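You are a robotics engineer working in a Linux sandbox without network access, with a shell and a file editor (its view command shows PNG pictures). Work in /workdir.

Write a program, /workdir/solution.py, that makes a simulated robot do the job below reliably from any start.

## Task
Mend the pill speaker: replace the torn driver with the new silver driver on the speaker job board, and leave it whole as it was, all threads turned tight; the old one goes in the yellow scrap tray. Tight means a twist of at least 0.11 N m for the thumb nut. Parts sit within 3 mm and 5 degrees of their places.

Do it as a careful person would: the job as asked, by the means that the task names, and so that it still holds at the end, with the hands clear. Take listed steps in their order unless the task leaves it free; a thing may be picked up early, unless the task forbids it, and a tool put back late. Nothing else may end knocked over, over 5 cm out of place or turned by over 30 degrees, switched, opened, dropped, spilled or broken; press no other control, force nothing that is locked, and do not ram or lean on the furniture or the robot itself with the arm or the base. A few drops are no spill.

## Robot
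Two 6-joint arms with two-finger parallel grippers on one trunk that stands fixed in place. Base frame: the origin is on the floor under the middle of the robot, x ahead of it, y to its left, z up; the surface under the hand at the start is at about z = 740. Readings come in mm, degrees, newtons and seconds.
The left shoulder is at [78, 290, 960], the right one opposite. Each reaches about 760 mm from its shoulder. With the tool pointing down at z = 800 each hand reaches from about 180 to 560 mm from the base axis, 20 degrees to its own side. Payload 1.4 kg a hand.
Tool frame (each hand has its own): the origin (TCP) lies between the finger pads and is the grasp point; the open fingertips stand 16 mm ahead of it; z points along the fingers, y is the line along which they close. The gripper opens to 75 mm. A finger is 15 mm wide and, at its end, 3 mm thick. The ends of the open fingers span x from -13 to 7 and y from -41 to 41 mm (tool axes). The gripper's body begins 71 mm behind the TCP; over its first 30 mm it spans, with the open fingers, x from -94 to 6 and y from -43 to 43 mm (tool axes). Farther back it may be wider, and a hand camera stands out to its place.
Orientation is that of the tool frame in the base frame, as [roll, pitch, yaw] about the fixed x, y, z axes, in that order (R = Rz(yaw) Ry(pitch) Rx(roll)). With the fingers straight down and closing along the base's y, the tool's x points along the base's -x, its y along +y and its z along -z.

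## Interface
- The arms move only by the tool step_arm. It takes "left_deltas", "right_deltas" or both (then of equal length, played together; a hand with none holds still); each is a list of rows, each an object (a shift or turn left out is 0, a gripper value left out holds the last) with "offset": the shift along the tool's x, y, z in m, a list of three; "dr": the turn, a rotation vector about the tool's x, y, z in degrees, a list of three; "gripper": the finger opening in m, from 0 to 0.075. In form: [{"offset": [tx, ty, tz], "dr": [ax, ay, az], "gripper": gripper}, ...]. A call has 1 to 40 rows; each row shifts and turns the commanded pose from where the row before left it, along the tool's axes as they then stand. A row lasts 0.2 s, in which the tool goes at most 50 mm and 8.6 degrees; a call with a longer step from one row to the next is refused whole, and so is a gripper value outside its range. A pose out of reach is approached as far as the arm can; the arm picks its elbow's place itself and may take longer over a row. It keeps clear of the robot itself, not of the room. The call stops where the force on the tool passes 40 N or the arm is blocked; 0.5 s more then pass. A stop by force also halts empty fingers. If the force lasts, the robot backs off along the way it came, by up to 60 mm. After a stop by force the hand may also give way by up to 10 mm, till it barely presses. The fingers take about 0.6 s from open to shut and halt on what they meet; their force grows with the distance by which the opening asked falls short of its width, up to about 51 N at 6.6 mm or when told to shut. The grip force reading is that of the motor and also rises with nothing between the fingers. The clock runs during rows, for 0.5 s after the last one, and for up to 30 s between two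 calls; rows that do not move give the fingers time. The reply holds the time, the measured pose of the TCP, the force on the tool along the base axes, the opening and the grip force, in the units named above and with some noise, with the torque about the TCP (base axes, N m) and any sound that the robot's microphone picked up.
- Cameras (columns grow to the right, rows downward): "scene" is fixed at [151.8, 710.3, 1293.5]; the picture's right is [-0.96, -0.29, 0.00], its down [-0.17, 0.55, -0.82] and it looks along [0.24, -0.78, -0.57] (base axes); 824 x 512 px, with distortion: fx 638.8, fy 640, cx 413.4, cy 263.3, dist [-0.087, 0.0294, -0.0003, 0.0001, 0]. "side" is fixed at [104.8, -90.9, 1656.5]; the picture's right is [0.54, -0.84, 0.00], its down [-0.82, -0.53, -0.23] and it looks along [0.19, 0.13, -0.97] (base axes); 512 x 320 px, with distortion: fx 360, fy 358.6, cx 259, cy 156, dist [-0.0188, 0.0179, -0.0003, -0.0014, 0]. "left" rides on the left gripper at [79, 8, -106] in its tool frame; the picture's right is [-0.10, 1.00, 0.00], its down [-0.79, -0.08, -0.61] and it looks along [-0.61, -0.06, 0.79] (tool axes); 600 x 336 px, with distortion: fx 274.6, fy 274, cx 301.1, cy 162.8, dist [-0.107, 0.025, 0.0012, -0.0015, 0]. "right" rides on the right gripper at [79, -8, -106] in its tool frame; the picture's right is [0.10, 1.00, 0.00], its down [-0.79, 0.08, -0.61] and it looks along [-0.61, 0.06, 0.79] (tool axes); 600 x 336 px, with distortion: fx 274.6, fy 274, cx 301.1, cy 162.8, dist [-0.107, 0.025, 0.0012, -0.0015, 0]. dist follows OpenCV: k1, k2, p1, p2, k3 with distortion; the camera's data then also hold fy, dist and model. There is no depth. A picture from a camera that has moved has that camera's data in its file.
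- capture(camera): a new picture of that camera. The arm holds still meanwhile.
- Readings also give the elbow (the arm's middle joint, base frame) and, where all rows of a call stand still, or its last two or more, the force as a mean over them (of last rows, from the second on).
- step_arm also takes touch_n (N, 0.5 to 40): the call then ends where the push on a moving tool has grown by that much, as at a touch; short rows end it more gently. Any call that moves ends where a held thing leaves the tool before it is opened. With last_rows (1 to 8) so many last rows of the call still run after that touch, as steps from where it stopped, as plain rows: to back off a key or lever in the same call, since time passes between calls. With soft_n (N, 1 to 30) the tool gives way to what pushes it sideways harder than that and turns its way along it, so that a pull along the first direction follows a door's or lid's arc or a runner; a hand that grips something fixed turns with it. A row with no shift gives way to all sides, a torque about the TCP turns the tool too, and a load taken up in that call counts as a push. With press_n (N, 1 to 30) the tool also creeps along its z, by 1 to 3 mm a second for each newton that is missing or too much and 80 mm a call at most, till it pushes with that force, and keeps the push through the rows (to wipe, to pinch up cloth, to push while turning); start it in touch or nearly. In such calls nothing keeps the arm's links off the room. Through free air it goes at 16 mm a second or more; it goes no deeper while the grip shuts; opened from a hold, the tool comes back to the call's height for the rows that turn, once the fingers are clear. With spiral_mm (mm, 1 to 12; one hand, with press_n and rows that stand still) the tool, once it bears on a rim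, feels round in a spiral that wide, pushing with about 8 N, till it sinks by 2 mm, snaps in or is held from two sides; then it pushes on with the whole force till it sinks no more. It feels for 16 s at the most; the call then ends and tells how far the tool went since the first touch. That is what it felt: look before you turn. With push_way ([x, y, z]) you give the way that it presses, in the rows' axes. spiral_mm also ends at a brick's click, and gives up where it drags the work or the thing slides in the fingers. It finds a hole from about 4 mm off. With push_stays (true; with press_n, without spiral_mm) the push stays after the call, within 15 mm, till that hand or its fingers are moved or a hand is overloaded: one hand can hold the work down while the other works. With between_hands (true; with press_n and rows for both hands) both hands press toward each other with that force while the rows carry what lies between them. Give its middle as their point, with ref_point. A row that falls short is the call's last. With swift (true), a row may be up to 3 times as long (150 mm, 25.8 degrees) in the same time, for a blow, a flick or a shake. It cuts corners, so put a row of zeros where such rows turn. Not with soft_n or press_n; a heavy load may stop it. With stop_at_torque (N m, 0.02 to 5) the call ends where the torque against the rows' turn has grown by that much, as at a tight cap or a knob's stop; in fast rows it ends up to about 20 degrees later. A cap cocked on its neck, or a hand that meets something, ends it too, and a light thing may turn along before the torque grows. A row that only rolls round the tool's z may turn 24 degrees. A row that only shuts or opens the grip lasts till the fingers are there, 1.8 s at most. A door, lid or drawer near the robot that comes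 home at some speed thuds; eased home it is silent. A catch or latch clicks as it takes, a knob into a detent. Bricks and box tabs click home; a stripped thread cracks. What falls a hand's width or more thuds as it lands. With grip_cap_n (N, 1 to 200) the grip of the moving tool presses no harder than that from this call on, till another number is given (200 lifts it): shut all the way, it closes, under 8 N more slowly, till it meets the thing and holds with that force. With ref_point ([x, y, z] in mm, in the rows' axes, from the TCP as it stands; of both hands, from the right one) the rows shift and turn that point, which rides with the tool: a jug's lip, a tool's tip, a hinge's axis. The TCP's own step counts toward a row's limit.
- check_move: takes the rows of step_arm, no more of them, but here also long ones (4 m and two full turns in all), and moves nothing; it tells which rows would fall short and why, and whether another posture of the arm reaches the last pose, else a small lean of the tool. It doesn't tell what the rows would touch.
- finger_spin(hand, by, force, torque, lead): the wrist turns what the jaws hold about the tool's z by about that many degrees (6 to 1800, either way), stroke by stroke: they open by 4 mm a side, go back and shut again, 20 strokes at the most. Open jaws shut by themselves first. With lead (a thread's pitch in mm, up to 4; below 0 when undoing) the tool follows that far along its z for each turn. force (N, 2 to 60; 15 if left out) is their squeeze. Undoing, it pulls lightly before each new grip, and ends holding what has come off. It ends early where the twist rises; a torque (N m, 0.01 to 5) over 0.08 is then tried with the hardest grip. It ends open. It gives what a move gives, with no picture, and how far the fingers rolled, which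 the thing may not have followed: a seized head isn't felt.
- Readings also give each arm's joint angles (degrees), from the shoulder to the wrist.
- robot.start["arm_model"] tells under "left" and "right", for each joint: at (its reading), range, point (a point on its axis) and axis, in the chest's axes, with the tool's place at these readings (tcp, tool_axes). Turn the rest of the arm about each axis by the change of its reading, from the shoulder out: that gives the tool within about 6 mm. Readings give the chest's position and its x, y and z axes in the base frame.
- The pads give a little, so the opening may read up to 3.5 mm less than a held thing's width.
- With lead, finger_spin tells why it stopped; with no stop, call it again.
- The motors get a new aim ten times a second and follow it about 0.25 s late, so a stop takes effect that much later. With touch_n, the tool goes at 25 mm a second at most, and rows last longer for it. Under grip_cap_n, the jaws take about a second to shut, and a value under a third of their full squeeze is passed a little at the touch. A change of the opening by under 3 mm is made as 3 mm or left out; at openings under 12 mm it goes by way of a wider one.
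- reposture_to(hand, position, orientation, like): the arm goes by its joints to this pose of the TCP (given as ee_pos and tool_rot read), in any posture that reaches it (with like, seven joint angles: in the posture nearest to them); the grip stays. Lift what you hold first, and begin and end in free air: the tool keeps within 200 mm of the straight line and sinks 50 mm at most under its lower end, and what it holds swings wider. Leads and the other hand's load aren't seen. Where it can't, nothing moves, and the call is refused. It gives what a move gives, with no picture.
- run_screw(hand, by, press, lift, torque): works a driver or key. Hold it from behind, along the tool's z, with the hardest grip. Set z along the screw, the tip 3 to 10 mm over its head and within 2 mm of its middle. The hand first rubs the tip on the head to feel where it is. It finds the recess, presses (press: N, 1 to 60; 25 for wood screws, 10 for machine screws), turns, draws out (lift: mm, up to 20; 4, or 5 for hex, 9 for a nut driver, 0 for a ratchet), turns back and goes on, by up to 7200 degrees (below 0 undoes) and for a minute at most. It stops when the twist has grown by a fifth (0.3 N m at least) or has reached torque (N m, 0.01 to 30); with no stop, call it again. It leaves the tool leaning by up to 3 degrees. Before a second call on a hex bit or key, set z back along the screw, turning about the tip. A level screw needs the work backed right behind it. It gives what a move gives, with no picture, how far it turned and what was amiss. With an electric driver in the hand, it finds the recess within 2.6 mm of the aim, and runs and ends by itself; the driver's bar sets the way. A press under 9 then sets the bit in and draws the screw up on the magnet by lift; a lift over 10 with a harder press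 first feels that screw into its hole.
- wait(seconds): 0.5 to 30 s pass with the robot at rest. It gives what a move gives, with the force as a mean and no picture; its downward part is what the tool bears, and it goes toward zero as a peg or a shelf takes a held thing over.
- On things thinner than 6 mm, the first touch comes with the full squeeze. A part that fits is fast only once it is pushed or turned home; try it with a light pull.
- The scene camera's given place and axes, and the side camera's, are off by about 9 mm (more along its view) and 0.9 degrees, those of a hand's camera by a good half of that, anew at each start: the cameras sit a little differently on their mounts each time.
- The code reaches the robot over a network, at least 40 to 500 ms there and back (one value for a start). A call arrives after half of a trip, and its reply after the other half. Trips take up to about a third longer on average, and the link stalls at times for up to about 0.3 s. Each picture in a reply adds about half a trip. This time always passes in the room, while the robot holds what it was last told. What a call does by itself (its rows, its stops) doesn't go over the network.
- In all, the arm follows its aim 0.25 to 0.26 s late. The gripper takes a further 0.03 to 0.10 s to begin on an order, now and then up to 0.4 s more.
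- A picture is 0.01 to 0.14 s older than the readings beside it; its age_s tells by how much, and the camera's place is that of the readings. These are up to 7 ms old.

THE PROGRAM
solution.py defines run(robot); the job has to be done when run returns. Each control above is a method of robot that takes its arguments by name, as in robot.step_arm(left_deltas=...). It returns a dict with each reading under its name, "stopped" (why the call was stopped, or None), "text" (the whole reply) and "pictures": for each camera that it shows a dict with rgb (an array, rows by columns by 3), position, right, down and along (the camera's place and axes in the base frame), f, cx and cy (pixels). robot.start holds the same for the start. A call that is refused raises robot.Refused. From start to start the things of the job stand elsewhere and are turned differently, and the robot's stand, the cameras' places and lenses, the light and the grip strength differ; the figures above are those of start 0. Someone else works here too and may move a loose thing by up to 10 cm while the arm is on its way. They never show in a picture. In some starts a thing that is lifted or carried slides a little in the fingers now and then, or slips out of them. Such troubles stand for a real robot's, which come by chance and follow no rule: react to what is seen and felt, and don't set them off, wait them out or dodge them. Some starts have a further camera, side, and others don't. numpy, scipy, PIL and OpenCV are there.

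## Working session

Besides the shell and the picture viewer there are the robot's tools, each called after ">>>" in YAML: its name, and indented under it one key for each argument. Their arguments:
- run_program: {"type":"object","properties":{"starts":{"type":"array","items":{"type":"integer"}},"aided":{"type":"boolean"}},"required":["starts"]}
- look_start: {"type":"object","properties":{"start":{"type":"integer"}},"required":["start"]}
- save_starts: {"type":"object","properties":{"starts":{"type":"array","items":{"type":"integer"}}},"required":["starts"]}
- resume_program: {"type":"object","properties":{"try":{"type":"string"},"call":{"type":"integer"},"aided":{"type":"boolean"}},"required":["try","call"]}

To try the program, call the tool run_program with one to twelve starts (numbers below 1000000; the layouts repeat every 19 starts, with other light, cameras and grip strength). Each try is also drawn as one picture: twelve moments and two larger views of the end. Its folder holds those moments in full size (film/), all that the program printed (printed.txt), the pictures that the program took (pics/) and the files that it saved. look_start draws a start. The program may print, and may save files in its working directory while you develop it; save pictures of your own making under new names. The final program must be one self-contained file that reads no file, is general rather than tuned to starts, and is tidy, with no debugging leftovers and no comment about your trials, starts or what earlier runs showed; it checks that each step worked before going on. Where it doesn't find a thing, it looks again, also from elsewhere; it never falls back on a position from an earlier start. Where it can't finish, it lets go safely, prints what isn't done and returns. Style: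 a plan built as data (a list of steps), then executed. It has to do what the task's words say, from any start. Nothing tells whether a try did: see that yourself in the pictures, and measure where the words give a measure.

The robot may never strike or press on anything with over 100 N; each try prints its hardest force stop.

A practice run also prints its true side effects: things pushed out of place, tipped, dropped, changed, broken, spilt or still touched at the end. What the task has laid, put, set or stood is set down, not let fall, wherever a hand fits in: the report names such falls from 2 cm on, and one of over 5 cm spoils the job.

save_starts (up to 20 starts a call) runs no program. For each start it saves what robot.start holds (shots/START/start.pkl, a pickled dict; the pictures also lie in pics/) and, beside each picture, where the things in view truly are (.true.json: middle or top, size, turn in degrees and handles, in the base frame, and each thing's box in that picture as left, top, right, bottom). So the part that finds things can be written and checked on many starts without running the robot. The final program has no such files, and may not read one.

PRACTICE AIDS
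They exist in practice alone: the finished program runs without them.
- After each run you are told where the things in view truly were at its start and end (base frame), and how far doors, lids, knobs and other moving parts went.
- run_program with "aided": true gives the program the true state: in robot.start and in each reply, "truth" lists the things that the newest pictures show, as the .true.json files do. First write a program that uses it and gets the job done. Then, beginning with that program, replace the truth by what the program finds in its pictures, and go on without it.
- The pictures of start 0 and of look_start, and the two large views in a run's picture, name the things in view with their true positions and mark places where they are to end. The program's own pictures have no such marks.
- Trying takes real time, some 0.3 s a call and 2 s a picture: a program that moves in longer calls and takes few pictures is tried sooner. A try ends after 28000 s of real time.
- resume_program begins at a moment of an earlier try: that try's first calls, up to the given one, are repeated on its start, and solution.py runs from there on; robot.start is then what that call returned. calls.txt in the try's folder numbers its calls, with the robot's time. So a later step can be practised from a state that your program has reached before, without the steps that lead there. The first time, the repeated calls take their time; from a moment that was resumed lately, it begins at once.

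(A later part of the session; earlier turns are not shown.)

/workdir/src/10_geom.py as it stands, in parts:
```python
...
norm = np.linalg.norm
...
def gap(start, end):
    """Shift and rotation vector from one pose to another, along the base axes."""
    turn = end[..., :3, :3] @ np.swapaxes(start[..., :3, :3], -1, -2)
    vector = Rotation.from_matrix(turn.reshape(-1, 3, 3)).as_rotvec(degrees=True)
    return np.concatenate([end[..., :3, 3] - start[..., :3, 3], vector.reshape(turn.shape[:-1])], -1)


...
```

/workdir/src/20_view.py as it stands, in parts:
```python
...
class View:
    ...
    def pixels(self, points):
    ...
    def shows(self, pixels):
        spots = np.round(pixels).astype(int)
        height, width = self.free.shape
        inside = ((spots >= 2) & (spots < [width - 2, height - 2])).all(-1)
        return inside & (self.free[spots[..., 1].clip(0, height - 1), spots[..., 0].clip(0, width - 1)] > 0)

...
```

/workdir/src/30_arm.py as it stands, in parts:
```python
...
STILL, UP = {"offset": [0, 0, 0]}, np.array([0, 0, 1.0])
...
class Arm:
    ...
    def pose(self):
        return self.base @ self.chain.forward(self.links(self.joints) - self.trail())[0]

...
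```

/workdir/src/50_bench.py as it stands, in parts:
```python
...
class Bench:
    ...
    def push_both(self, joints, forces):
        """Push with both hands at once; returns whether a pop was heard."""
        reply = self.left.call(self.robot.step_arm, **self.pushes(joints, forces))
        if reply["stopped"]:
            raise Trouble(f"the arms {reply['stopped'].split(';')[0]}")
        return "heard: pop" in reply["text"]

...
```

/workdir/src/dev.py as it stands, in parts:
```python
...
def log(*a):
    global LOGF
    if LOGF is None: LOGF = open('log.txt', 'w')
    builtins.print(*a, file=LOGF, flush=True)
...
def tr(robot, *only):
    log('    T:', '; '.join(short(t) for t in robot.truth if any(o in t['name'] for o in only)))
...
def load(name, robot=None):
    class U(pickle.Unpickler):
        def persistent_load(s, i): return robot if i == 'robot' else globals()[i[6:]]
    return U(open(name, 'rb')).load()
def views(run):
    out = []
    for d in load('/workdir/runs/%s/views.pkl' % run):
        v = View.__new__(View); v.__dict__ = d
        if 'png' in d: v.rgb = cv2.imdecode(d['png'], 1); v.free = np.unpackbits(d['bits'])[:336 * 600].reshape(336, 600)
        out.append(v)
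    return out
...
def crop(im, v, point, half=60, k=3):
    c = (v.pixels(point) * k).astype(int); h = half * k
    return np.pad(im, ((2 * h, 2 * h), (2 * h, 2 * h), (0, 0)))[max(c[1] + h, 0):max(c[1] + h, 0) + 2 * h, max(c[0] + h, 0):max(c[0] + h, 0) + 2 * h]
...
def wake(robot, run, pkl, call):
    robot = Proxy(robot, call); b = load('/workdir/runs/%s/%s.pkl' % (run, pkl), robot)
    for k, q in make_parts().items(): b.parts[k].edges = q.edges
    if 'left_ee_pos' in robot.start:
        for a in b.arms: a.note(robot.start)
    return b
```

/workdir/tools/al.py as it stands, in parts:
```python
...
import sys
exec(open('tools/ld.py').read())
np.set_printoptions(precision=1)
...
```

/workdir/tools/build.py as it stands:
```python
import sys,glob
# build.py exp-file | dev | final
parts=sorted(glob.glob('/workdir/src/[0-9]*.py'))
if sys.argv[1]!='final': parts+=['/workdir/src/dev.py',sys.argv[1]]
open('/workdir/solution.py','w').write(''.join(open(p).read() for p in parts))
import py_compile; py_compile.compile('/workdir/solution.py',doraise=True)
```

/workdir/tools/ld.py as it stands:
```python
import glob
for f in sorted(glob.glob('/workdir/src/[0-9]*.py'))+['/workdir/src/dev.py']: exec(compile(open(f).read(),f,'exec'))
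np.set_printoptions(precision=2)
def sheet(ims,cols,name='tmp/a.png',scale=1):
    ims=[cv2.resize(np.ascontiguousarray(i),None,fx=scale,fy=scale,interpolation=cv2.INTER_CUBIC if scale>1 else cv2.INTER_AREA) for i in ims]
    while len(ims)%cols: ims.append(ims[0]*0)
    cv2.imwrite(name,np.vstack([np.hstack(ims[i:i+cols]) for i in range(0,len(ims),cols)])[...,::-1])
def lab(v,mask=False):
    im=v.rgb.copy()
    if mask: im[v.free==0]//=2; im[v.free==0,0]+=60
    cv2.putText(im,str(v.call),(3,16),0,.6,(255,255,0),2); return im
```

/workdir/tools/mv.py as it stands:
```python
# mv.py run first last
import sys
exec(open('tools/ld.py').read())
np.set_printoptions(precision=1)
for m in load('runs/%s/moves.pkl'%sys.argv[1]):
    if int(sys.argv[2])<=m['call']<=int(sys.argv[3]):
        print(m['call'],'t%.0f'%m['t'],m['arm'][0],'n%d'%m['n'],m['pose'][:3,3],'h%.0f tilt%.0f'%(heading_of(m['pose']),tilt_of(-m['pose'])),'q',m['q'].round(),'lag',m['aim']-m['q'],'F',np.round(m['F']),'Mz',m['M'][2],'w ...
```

View /workdir/runs/042_start7/film.png

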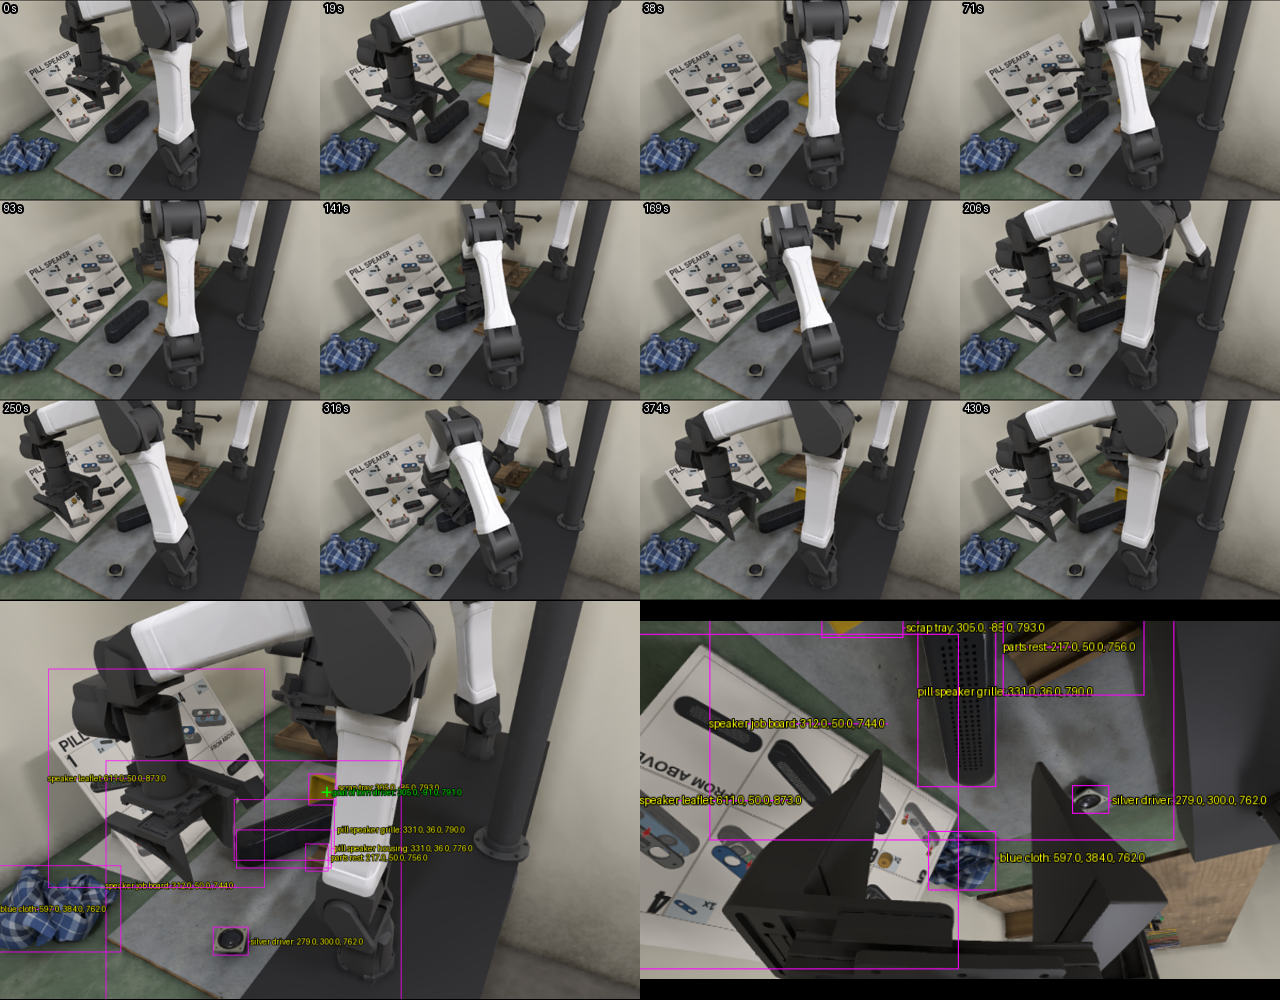

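```bash
cd /workdir; cat tools/lg.sh; N=50 W=190 tools/lg.sh 042_start7 03; python tools/mv.py 042_start7 140 165 | cut -c1-220
```

```text
#!/bin/bash
# lg.sh run from-step [to-step] : log without nut-stroke and cal lines
sed -n "/^==== s$2/,/^==== s${3:-xx}/p" runs/$1/log.txt | grep -v 'None ..[a-z]* joints allow\| cal \| nut  \[\|^    T:\|^====\|stops so far: ., the hardest at .. N.\]' | cut -c1-${W:-170} | tr -s " " | head -${N:-60}
# bring the speaker within reach of both arms
 choose_place c58 t93
 -> [343.5 32.5] 60 worker left holder left cpu 28.3
 pick c58 t93 speaker left ease 20
 c60 l speaker [377. 87.1 748.8] 85.1 d [ 0.1 -0.6 -0.2 -0. 0.1 -0.1] ag 0.00
 put c67 t139 left [343.5 32.5 749. ] 60
 c75 l speaker [341.5 31.1 748.8] 59.8 d [ 0.3 0.2 -0.2 -0.3 0.2 0.1] ag 0.00
 learn_arms c75 t150
 survey c115 t244
 reallot c136 t274
 -> 11.357723554935589 cpu 2.2
# pull the grille off
 reallot c136 t274
 -> 11.357723554935589 cpu 2.3
 pull_grille c136 t274
 c139 l speaker [340.3 32.5 749.2] 59.7 d [-0.3 -0.5 0.2 0.1 0.1 -0.1] ag 0.00
 ! 150 check_move None ['right hand would fall short: row 5, 6, 7, 8 (row 5: the arm would meet the other arm; short by 15.0 mm and 3.0 degrees; no clear posture reaches the last pose from
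 ! 151 check_move None ['right hand would fall short: row 6, 7, 8 (row 6: the arm would meet the other arm; short by 4.0 mm and 1.0 degrees; no clear posture reaches the last pose from her
 ! 152 check_move None ['every row is in reach']
 ! 156 step_arm None ['heard: pop']
 ! 157 step_arm None ['heard: snap']
 TROUBLE the housing comes up with the grille @ _run_code:88/<module>:75/take_out:1852/pull_grille:1677
 regroup c162 t337
 c162 reset left lag [-0.1 0.6 -0.5 0.4 0.5 0.6]
 c163 reset right lag [-0.1 1.5 0.1 -2.1 0.9 0.1]
 search c166 t342 speaker
 c169 l speaker [331.7 35. 749.4] 60.2 d [-8.6 2.5 0.4 0. 0.1 0.5] ag 0.00
 c171 l speaker [332.2 34. 748.8] 60.3 d [-8.1 1.6 -0.2 -0.2 0. 0.6] ag 0.00
 -> True cpu 0.3 [332.2 34. 748.8] 60
 search c171 t352 new driver
 -> True cpu 0.5 [279.5 299.1 749.6] 116
 survey c173 t356
 TROUBLE the tray isn't to be found @ regroup:1928/survey:1139/locate:1163
 regroup c194 t386
 c194 reset left lag [ 0. 0.1 0. 0.5 0.4 -0.4]
 c195 reset right lag [ 0.2 -1.3 0.8 -0.8 -0.9 -0.8]
 search c197 t389 speaker
 c200 l speaker [332.3 35.4 749.5] 60.3 d [ 0.1 1.3 0.5 0. -0. 0.1] ag 0.00
 -> True cpu 0.2 [332.3 35.4 749.5] 60
 search c200 t395 new driver
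 -> True cpu 0.5 [279.3 299. 749.6] 116
 survey c202 t400
 TROUBLE the tray isn't to be found @ regroup:1928/survey:1139/locate:1163
140 t292 l n26 [351.2  57.2 825.4] h-120 tilt36 q [ 30.  35.  97.  54.  54. -96.] lag [-0.   0.8  0.6 -1.  -1.1 -0.6] F [ 1. -1.  2.] Mz 0.0 w 74.9 pull_grille/cross 
141 t294 l n7 [355.7  58.3 822.1] h-120 tilt36 q [ 30.  35.  98.  52.  54. -97.] lag [ 0.4  1.1  0.6 -0.8  0.7  1. ] F [0. 0. 2.] Mz -0.01 w 74.9 pull_grille/approach 
142 t297 l n7 [353.9  56.9 821.5] h-120 tilt36 q [ 30.  35.  98.  52.  54. -97.] lag [ 0.4  1.1  0.5 -0.8  0.6  0.8] F [0. 1. 2.] Mz -0.02 w 74.9 pull_grille/approach 
143 t299 l n7 [352.2  58.8 766.3] h-120 tilt36 q [ 30.  42. 101.  43.  54. -97.] lag [ 0.2  1.2  0.5 -1.5 -0.9 -0.4] F [1. 0. 4.] Mz 0.07 w 74.9 pull_grille 
144 t303 r n18 [317.9  -8.  843.1] h60 tilt44 q [ 47.  11. 135. -11.  81.  -8.] lag [ 0.5  1.1  0.4 -1.7 -0.6 -0.6] F [ 0. -2.  3.] Mz -0.11 w 74.9 pull_grille/cross 
145 t306 r n7 [320.1  -6.3 830.2] h60 tilt45 q [ 47.  13. 136. -15.  81.  -9.] lag [ 0.7  1.2  0.5 -1.2  1.1  1.1] F [ 2. -1.  3.] Mz 0.09 w 74.9 pull_grille/approach 
146 t308 r n7 [318.1  -3.3 829.7] h60 tilt45 q [ 47.  14. 136. -16.  81.  -8.] lag [ 0.5  1.2  0.4 -1.1  1.   0.8] F [ 1. -1.  3.] Mz 0.09 w 74.9 pull_grille/approach 
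147 t309 r n4 [316.7  -4.9 799.5] h60 tilt45 q [ 47.  20. 138. -23.  81.  -8.] lag [-0.4  1.2  0.3 -1.3 -0.8 -0.8] F [-0.  0.  3.] Mz -0.11 w 74.9 pull_grille 
148 t311 l n1 [354.1  57.8 766.1] h-120 tilt36 q [ 30.  42. 101.  42.  54. -97.] lag [ 0.3  1.1  0.5 -1.  -0.6 -0.2] F [-2.  2.  4.] Mz -0.01 w 57.7 pull_grille/close_on/grip 
149 t312 r n1 [317.2  -4.8 799.5] h60 tilt45 q [ 47.  20. 138. -23.  81.  -8.] lag [-0.4  1.2  0.3 -1.1 -0.8 -0.7] F [0. 0. 3.] Mz -0.12 w 57.0 pull_grille/close_on/grip 
158 t323 l n1 [353.7  56.8 766. ] h-120 tilt36 q [ 30.  42. 101.  42.  53. -97.] lag [-0.  -0.1 -0.1 -0.2 -0.1 -0.1] F [-0. -1. -0.] Mz -0.04 w 74.9 pull_grille/grip 
159 t326 l n12 [403.4 132.1 878.7] h-121 tilt36 q [  17.   36.   83.   75.   55. -113.] lag [-0.3 -1.4 -0.3  0.3  0.6 -0.4] F [-0. -1. -3.] Mz 0.04 w 74.9 pull_grille 
160 t332 l n26 [270.7 320.8 960.5] h0 tilt0 q [ -4.   0. 109.  74.  90. -10.] lag [-0.2  0.6 -0.9  0.3  0.4  0.6] F [-5. -1. -2.] Mz -0.01 w 74.9 park/cross 
161 t334 r n8 [304.9 -19.8 829.7] h60 tilt40 q [ 47.  11. 136.  -7.  81.  -8.] lag [-0.  -2.7 -2.1 -3.6 -0.8 -0.6] F [ -1.  -0. -10.] Mz -0.05 w 57.0 pull_grille 
162 t337 r n8 [310.9  -4.1 800.2] h60 tilt44 q [ 48.  19. 139. -23.  81.  -7.] lag [-0.1  1.4  0.  -2.4  1.   0.1] F [-1. -2.  5.] Mz 0.01 w 57.0 pull_grille 
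165 t340 r n1 [309.9  -3.1 800.2] h60 tilt44 q [ 48.  19. 139. -23.  81.  -7.] lag [-0.1  0.  -0.1  0.1  0.2 -0. ] F [ 1. -0. -0.] Mz 0.02 w 71.0 free_hands/grip 
```

```bash
cd /workdir; cat > exp/e25.py <<'EOF'
def run(robot):
    b = wake(robot, '042_start7', 's04', 149); robot = b.robot
    M = load('/workdir/runs/042_start7/moves.pkl')
    holder, puller = b.left, b.right
    for a in b.arms:
        m = [m for m in M if m['call'] <= 149 and m['arm'] == a.side][-1]
        a.aim, a.droop, a.friction = m['aim'], m['droop'], m['friction']
    u = puller.pose[:3, 3] - holder.pose[:3, 3]; u[2] = 0; u /= norm(u)
    q0 = {a: a.joints for a in b.arms}; z0 = {a: a.pose for a in b.arms}
    def go(pull, hold, T):
        pop = b.push_both(q0, {holder: -hold * UP - T * u, puller: pull * UP + T * u})
        r = robot.last
        log(pull, hold, '%.1f' % T, *[x for a in b.arms for x in (a.side[0], a.aim - a.joints, gap(z0[a], a.pose), 'F', r[a.side + '_contact_force'])])
        robot.capture(camera='scene'); tr(robot, 'housing', 'grille')
        return pop
    for p in range(8, 33, 3):
        if go(p, min(p + 8, 33), 0.29 * p): break
    q1 = puller.joints; qa = q0[puller]
    for s in (.25, .5, .75, 1):
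        q0[puller] = qa + s * (q1 - qa)
        go(p + s * (3 - p), (p + 8) * (1 - s), .29 * p * (1 - s))
    print('done')
EOF
python tools/build.py exp/e25.py
```

```text
(no output)
```

>>> resume_program:
  try: "042_start7"
  call: 149
  aided: true

```text
start 7: the program ran to its end; ended at 332 s after 20 calls; force stops 0; side effects: pill case is still touched; pill grille is still touched; picture: runs/043_start7/film.png
truly, at the start (base frame, mm): pill speaker housing middle [375.0, 89.0, 776.0], turned -95.0 degrees; silver driver middle [279.0, 300.0, 762.0], turned -154.0 degrees; pill speaker grille middle [375.0, 89.0, 790.0], turned -95.0 degrees; yellow scrap tray top [298.0, -128.0, 753.0], turned 173.0 degrees; scrap tray middle [298.0, -128.0, 759.0], turned -7.0 degrees; parts rest middle [217.0, 50.0, 756.0], turned -90.0 degrees; speaker job board middle [312.0, 50.0, 744.0], turned -90.0 degrees; solder reel middle [181.0, -340.0, 754.0], turned -85.0 degrees; speaker leaflet middle [611.0, 50.0, 873.0], turned -85.0 degrees; blue cloth middle [597.0, 384.0, 762.0], its own corners [[616.0, 322.0, 741.0], [536.0, 291.0, 758.0], [568.0, 447.0, 741.0], [738.0, 339.0, 760.0]], 19% lying open; solder reel middle [181.0, -426.0, 754.0], turned -94.0 degrees
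truly, at the end (base frame, mm): pill speaker housing middle [340.0, 34.0, 776.0], turned -120.0 degrees; silver driver middle [279.0, 300.0, 762.0], turned -154.0 degrees; pill speaker grille middle [340.0, 35.0, 795.0], turned -120.0 degrees; yellow scrap tray top [298.0, -128.0, 753.0], turned 173.0 degrees; speaker job board middle [312.0, 50.0, 744.0], turned -90.0 degrees; parts rest middle [217.0, 50.0, 756.0], turned -90.0 degrees; scrap tray middle [298.0, -128.0, 759.0], turned -7.0 degrees; speaker leaflet middle [611.0, 50.0, 873.0], turned -85.0 degrees; solder reel middle [181.0, -340.0, 754.0], turned -85.0 degrees; blue cloth middle [597.0, 384.0, 762.0], its own corners [[616.0, 322.0, 741.0], [536.0, 291.0, 758.0], [568.0, 447.0, 741.0], [738.0, 339.0, 760.0]], 19% lying open; wooden caddy middle [421.0, -430.0, 762.0], turned -90.0 degrees; solder reel middle [181.0, -426.0, 754.0], turned -94.0 degrees
done
```

```bash
cd /workdir; cut -c1-230 runs/043_start7/log.txt | tr -s ' ' | head -50;  N=50 W=190 tools/lg.sh 042_start6 03
```

```text
8 16 2.3 l [-0.5 4. 1.7 -1.4 7.1 -0.1] [ 0.1 0.9 -0.9 0.5 -0.3 -0.1] F [-3.6, -1.5, 14.5] r [-0.2 -1.9 -1. -4. -0.5 -0. ] [ 1.3 0.2 1. 0.1 -0.2 -0.2] F [3.4, 3.7, -6.9]
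 T: housing [339.0, 34.0, 776.0] -120.0 0; grille [339.0, 34.0, 790.0] -120.0 0
11 19 3.2 l [-0.7 4.8 2.1 -1.7 8.9 -0.2] [ 0.2 1.2 -1.1 0.6 -0.3 -0. ] F [-6.5, -1.1, 18.1] r [ 0. -2.5 -1.3 -5.5 -0.5 0.1] [ 2.7 -0.8 1.7 0.2 -0.3 -0.3] F [2.0, 4.0, -11.1]
 T: housing [339.0, 34.0, 776.0] -120.0 0; grille [339.0, 34.0, 790.0] -120.0 0
14 22 4.1 l [-1. 5.6 2.4 -1.8 10.7 -0.2] [ 0. 1.4 -1.5 0.7 -0.3 0. ] F [-4.3, -1.7, 20.6] r [ 0. -3.1 -1.7 -6.9 -0.5 0.1] [ 3.2 -0.8 2.2 0.3 -0.3 -0.3] F [2.6, 3.9, -12.3]
 T: housing [339.0, 34.0, 776.0] -120.0 0; grille [339.0, 34.0, 790.0] -120.0 0
17 25 4.9 l [-1.2 6.3 2.7 -2. 12.5 -0.2] [ 0.1 1.7 -1.7 0.8 -0.4 0. ] F [-4.6, -3.6, 23.5] r [-0.1 -3.8 -2. -8.4 -0.8 0.1] [ 2.9 -0.1 2.5 0.2 -0.4 -0.3] F [2.8, 2.6, -16.4]
 T: housing [339.0, 34.0, 776.0] -120.0 0; grille [339.0, 34.0, 790.0] -120.0 0
20 28 5.8 l [-1.4 7. 3.2 -2.4 14.3 -0.3] [ 0.2 2.2 -2. 1. -0.3 0.1] F [-6.8, -3.3, 27.4] r [-0.1 -4.5 -2.4 -9.6 -1. 0.1] [ 3.7 0.1 3.1 0.4 -0.5 -0.4] F [2.6, 5.4, -16.4]
 T: housing [339.0, 34.0, 776.0] -120.0 0; grille [339.0, 34.0, 791.0] -120.0 0
 ! 160 step_arm None ['heard: pop']
23 31 6.7 l [-1.6 7.2 3.6 -2.9 16.1 -0.1] [-1.6 4.1 -5.6 1.3 0.2 0. ] F [-5.5, -6.1, 28.2] r [ -0. -5. -2.7 -11.1 -1. 0.1] [ 4.4 0.1 4.6 0.5 -0.7 -0.4] F [1.1, 3.2, -15.4]
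 T: housing [339.0, 34.0, 776.0] -120.0 0; grille [340.0, 34.0, 792.0] -120.0 0
18.0 23.25 5.0 l [-1.1 5.8 2.7 -2.1 12. -0.1] [ 0.5 2.1 -1.7 0.8 -0.2 0. ] F [-1.7, -3.8, 21.8] r [-0. -3.5 -2.2 -9.4 -0.7 -0. ] [ 4.4 0.6 6.9 0.8 -0.6 -0.4] F [-1.0, 0.5, -9.0]
 T: housing [340.0, 34.0, 776.0] -120.0 0; grille [340.0, 35.0, 795.0] -120.0 0
13.0 15.5 3.3 l [-0.7 3.8 1.8 -1.5 7.9 -0.1] [ 0.5 1.1 -1.1 0.6 -0.2 -0. ] F [-2.2, -1.2, 15.6] r [-0.1 -2.5 -1.8 -7.4 -0.4 0. ] [ 3.7 0.6 6.6 0.7 -0.6 -0.2] F [-0.4, 0.3, -7.4]
 T: housing [340.0, 34.0, 776.0] -120.0 0; grille [340.0, 35.0, 795.0] -120.0 0
8.0 7.75 1.7 l [-0.2 1.8 0.9 -0.9 3.7 -0. ] [ 0.8 0.5 -0.4 0.4 -0.2 -0. ] F [0.1, -0.4, 7.1] r [-0.1 -1.6 -1.3 -5.2 -0.2 -0.1] [ 3.1 0.3 5.9 0.6 -0.5 -0.3] F [-1.5, -0.1, -4.4]
 T: housing [340.0, 34.0, 776.0] -120.0 0; grille [340.0, 35.0, 795.0] -120.0 0
3 0 0.0 l [ 0.1 -0.1 -0.1 -0.2 -0.1 -0. ] [ 0.5 0.3 -0.2 0. 0.1 0.1] F [-1.2, -0.4, 0.3] r [-0.2 -0.6 -0.8 -3.1 0.1 -0.1] [ 1.8 0.9 5.4 0.6 -0.3 -0. ] F [-0.5, 0.1, -1.1]
 T: housing [340.0, 34.0, 776.0] -120.0 0; grille [340.0, 35.0, 795.0] -120.0 0
# bring the speaker within reach of both arms
 choose_place c58 t117
 -> [487.5 185.5] 75 worker left holder left cpu 26.0
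 pick c58 t117 speaker left ease 20
 c60 l speaker [522.3 154.4 748.7] 78.8 d [ 0.2 1.1 -0.3 0. 0.1 0.1] ag 0.00
 put c67 t165 left [487.5 185.5 749. ] 75
 c75 l speaker [483.8 184.4 748.8] 74.8 d [-0.2 -0.7 -0.2 0.1 0.2 -0. ] ag 0.00
 learn_arms c75 t179
 survey c107 t262
 reallot c128 t301
 -> 14.480762113533153 cpu 4.8
# pull the grille off
 reallot c128 t301
 -> 14.480762113533153 cpu 4.7
 pull_grille c128 t301
 c131 l speaker [483.6 183.3 749. ] 74.6 d [-1.2 -0.5 -0. 0.2 0.2 -0.2] ag 0.00
 ! 141 check_move None ['every row is in reach']
 ! 145 step_arm None ['heard: pop']
 TROUBLE the left arm can't reach [515. 297. 876.] @ take_out:1852/pull_grille:1670/move:672/path:646/lead:618
 regroup c147 t360
 c147 reset left lag [ 0. 0.1 -0. -0.8 -0. -0.1]
 regroup c148 t360
 c148 reset left lag [ 0. 0.1 -0. -0.8 -0. -0.1]
```

```bash
cd /workdir; N=70 W=190 tools/lg.sh 042_start3 10; grep "^    T:" runs/042_start3/log.txt | tail -1 | cut -c1-400
```

```text
# put the torn driver into the scrap tray
 reallot c289 t613
 -> 20 cpu 0.8
 pick c289 t613 torn driver left ease 20
 c291 l speaker [452.8 196.7 748.1] 89.5 d [-0.7 2. -0.9 0.2 0. 0. ] ag 0.74
 c295 l torn driver (held) [453.9 244.3 762.6] 89.9 d [-0. -0.6 1. 0. 0.4 0.4] ag 0.92
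 put c296 t629 left [341.4 61.8 749. ] 89
 c298 l torn driver (held) [339.1 63.8 772.9] 88.2 d [ 0.4 2.4 1.7 1.6 -0.1 -0.2] ag 0.57
 c304 l torn driver [341.7 57. 749.4] 88.2 d [-0.4 -2.5 0.4 -0.2 0. -0.5] ag 0.73
 pick c304 t642 torn driver right ease 20
 c307 r torn driver [340.4 57.4 750. ] 89.0 d [-1.4 0.4 0.6 0.1 0. 0.8] ag 0.77
 c311 r torn driver (held) [340.6 57.1 749.9] 89.3 d [-0. -0.3 0.4 0.1 0.3 0.2] ag 0.76
 put c312 t660 right [514.2 -82.1 753. ] 118 tray
 ! 313 step_arm stopped in row 8 (right hand): the held thing left the tool; the commanded pose is now the measured one ['stopped in row 8 (right hand): the held thing left the tool; the c
 TROUBLE the right arm stopped in row 8 (right hand): the held thing left the tool @ scrap:1871/put:1514/travel:923/cross:942/move:672/send:2049/send:655
 regroup c313 t663
 search c316 t666 speaker
 -> True cpu 0.6 [452.2 195.7 748.5] 89
 search c319 t672 grille
 c322 r grille [406.5 -21.7 750.4] 44.2 d [-0.9 -0.4 1.4 -0.2 -0.1 0.2] ag 0.00
 -> True cpu 0.2 [406.5 -21.7 750.4] 44
 search c322 t679 first nut
 -> True cpu 0.1 [426.5 358.9 748.8] -31
 search c325 t686 second nut
 -> True cpu 0.1 [539.9 140.1 748.8] -1
 search c327 t688 plate
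 -> True cpu 2.0 [347.4 347.3 748.4] 89
 search c329 t692 gasket
 -> True cpu 2.0 [569.8 312.6 748.4] 89
 search c331 t696 torn driver
 -> True cpu 5.3 [384.1 28.1 761.2] 95
 search c352 t748 new driver
 -> True cpu 0.6 [460.6 427.2 749.6] 76
 survey c355 t754
 pick c376 t786 torn driver right ease 0
 c378 r torn driver [383. 27.3 761.3] 96.6 d [-1.1 -0.8 0.1 -0.3 0.4 1.5] ag 0.46
 TROUBLE the fingers missed the torn driver @ scrap:1870/fetch:1549/pick:1482/close_on:1496
 regroup c382 t800
 c382 reset left lag [-0.2 0.4 -0.2 0.3 0.2 -0.6]
 c383 reset right lag [-0.4 1.7 0.4 -3.1 -0.3 0.4]
 search c386 t806 speaker
 -> True cpu 0.5 [452.2 195.6 748.5] 89
 search c389 t814 grille
 c392 r grille [406.3 -20.9 750.7] 44.3 d [-0.1 0.9 1.7 -0.1 -0.1 0.1] ag 0.00
 -> True cpu 0.2 [406.3 -20.9 750.7] 44
 search c392 t820 first nut
 -> True cpu 0.1 [426.5 359.6 748.8] -31
 search c395 t826 second nut
 -> True cpu 0.1 [539.9 140.7 748.8] -1
 search c397 t830 plate
 -> True cpu 2.0 [347.7 347.7 748.3] 89
 search c399 t832 gasket
 -> True cpu 2.1 [570. 311.8 748.4] 89
 search c401 t837 torn driver
 -> True cpu 5.3 [373.1 23.6 749.2] 99
 search c422 t889 new driver
 -> True cpu 0.5 [460.4 428.2 749.5] 76
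 survey c425 t896
 pick c446 t926 torn driver right ease -3
 c448 r torn driver NONE [380.2 30.5 748.8] 100.7 d [ 7.2 6.9 -0.4 -0. -0.1 2. ] ag 0.14
 TROUBLE the torn driver isn't where it was @ scrap:1870/fetch:1549/pick:1470/see:1202
    T: housing [454.0, 193.0, 776.0] -90.0 0; silv [461.0, 424.0, 762.0] -14.0 0; silv [454.0, 145.0, 775.0] -90.0 0; gasket [569.0, 310.0, 751.0] -91.0 0; plate [348.0, 344.0, 755.0] -91.0 0; nut [541.0, 138.0, 754.0] 47.0 0; grille [407.0, -23.0, 768.0] -135.0 0; torn [343.0, 54.0, 762.0] -91.0 0
```

View /workdir/runs/042_start3/film.png

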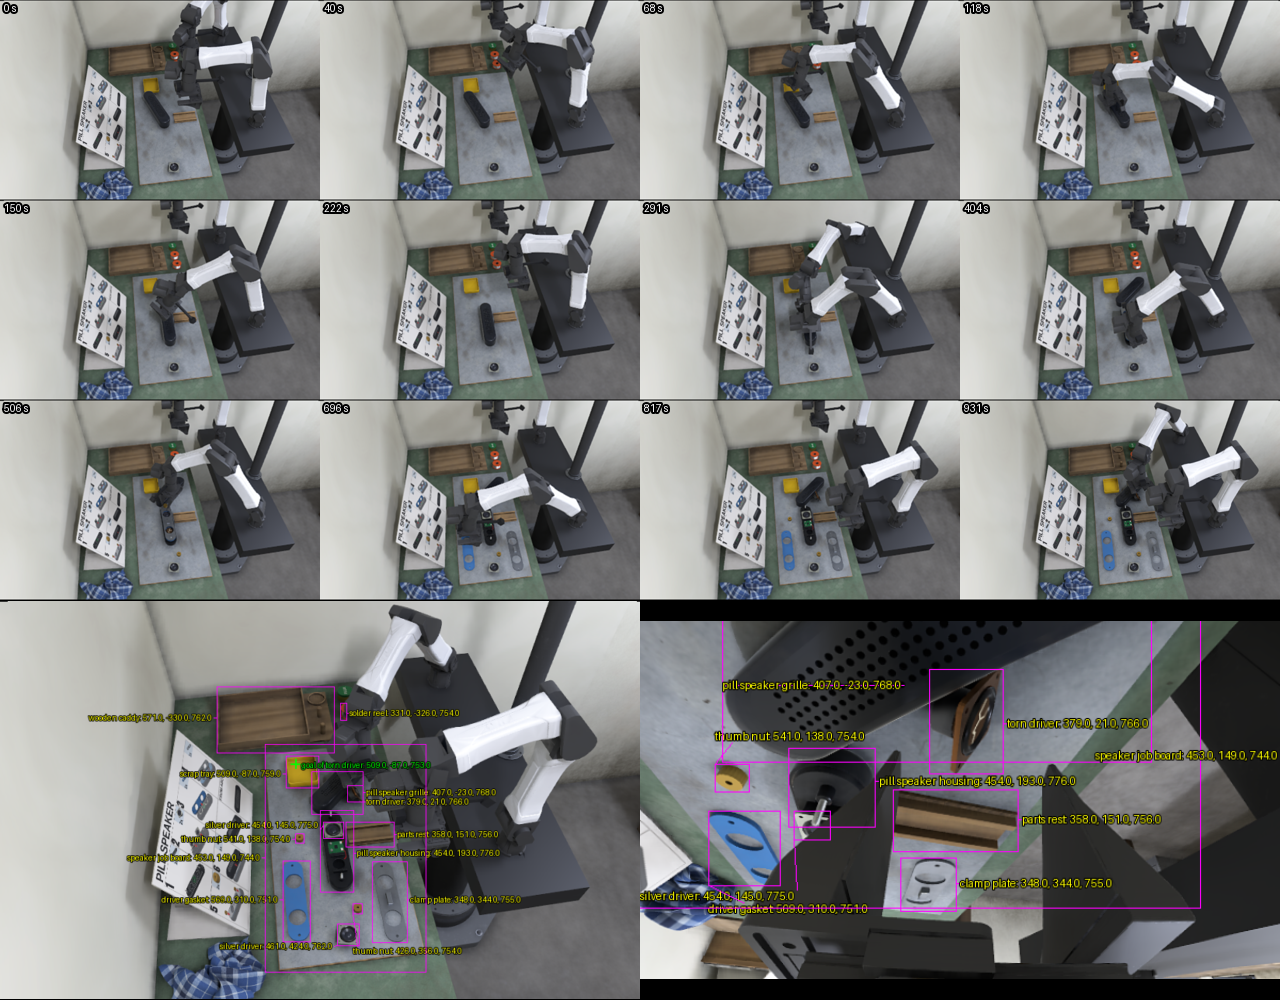

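```bash
cd /workdir
cat > tools/cr.py <<'EOF'
# cr.py run x y z half cols calls(lo-hi)
exec(open('tools/ld.py').read())
import sys
run=sys.argv[1]; p=np.array(list(map(float,sys.argv[2:5]))); half=int(sys.argv[5]); lo,hi=map(int,sys.argv[7].split('-'))
ims=[]
for v in views(run):
    if lo<=v.call<=hi and v.shows(v.pixels(p)):
        im=crop(cv2.resize(v.rgb,None,fx=3,fy=3,interpolation=cv2.INTER_CUBIC),v,p,half); im=np.ascontiguousarray(im)
        cv2.putText(im,'%d %s'%(v.call,v.arm[0]),(3,16),0,.6,(255,255,0),2); ims.append(im)
sheet(ims[:12],int(sys.argv[6]))
EOF
python tools/cr.py 042_start3 380 22 766 45 4 332-352
```

```text
(no output)
```

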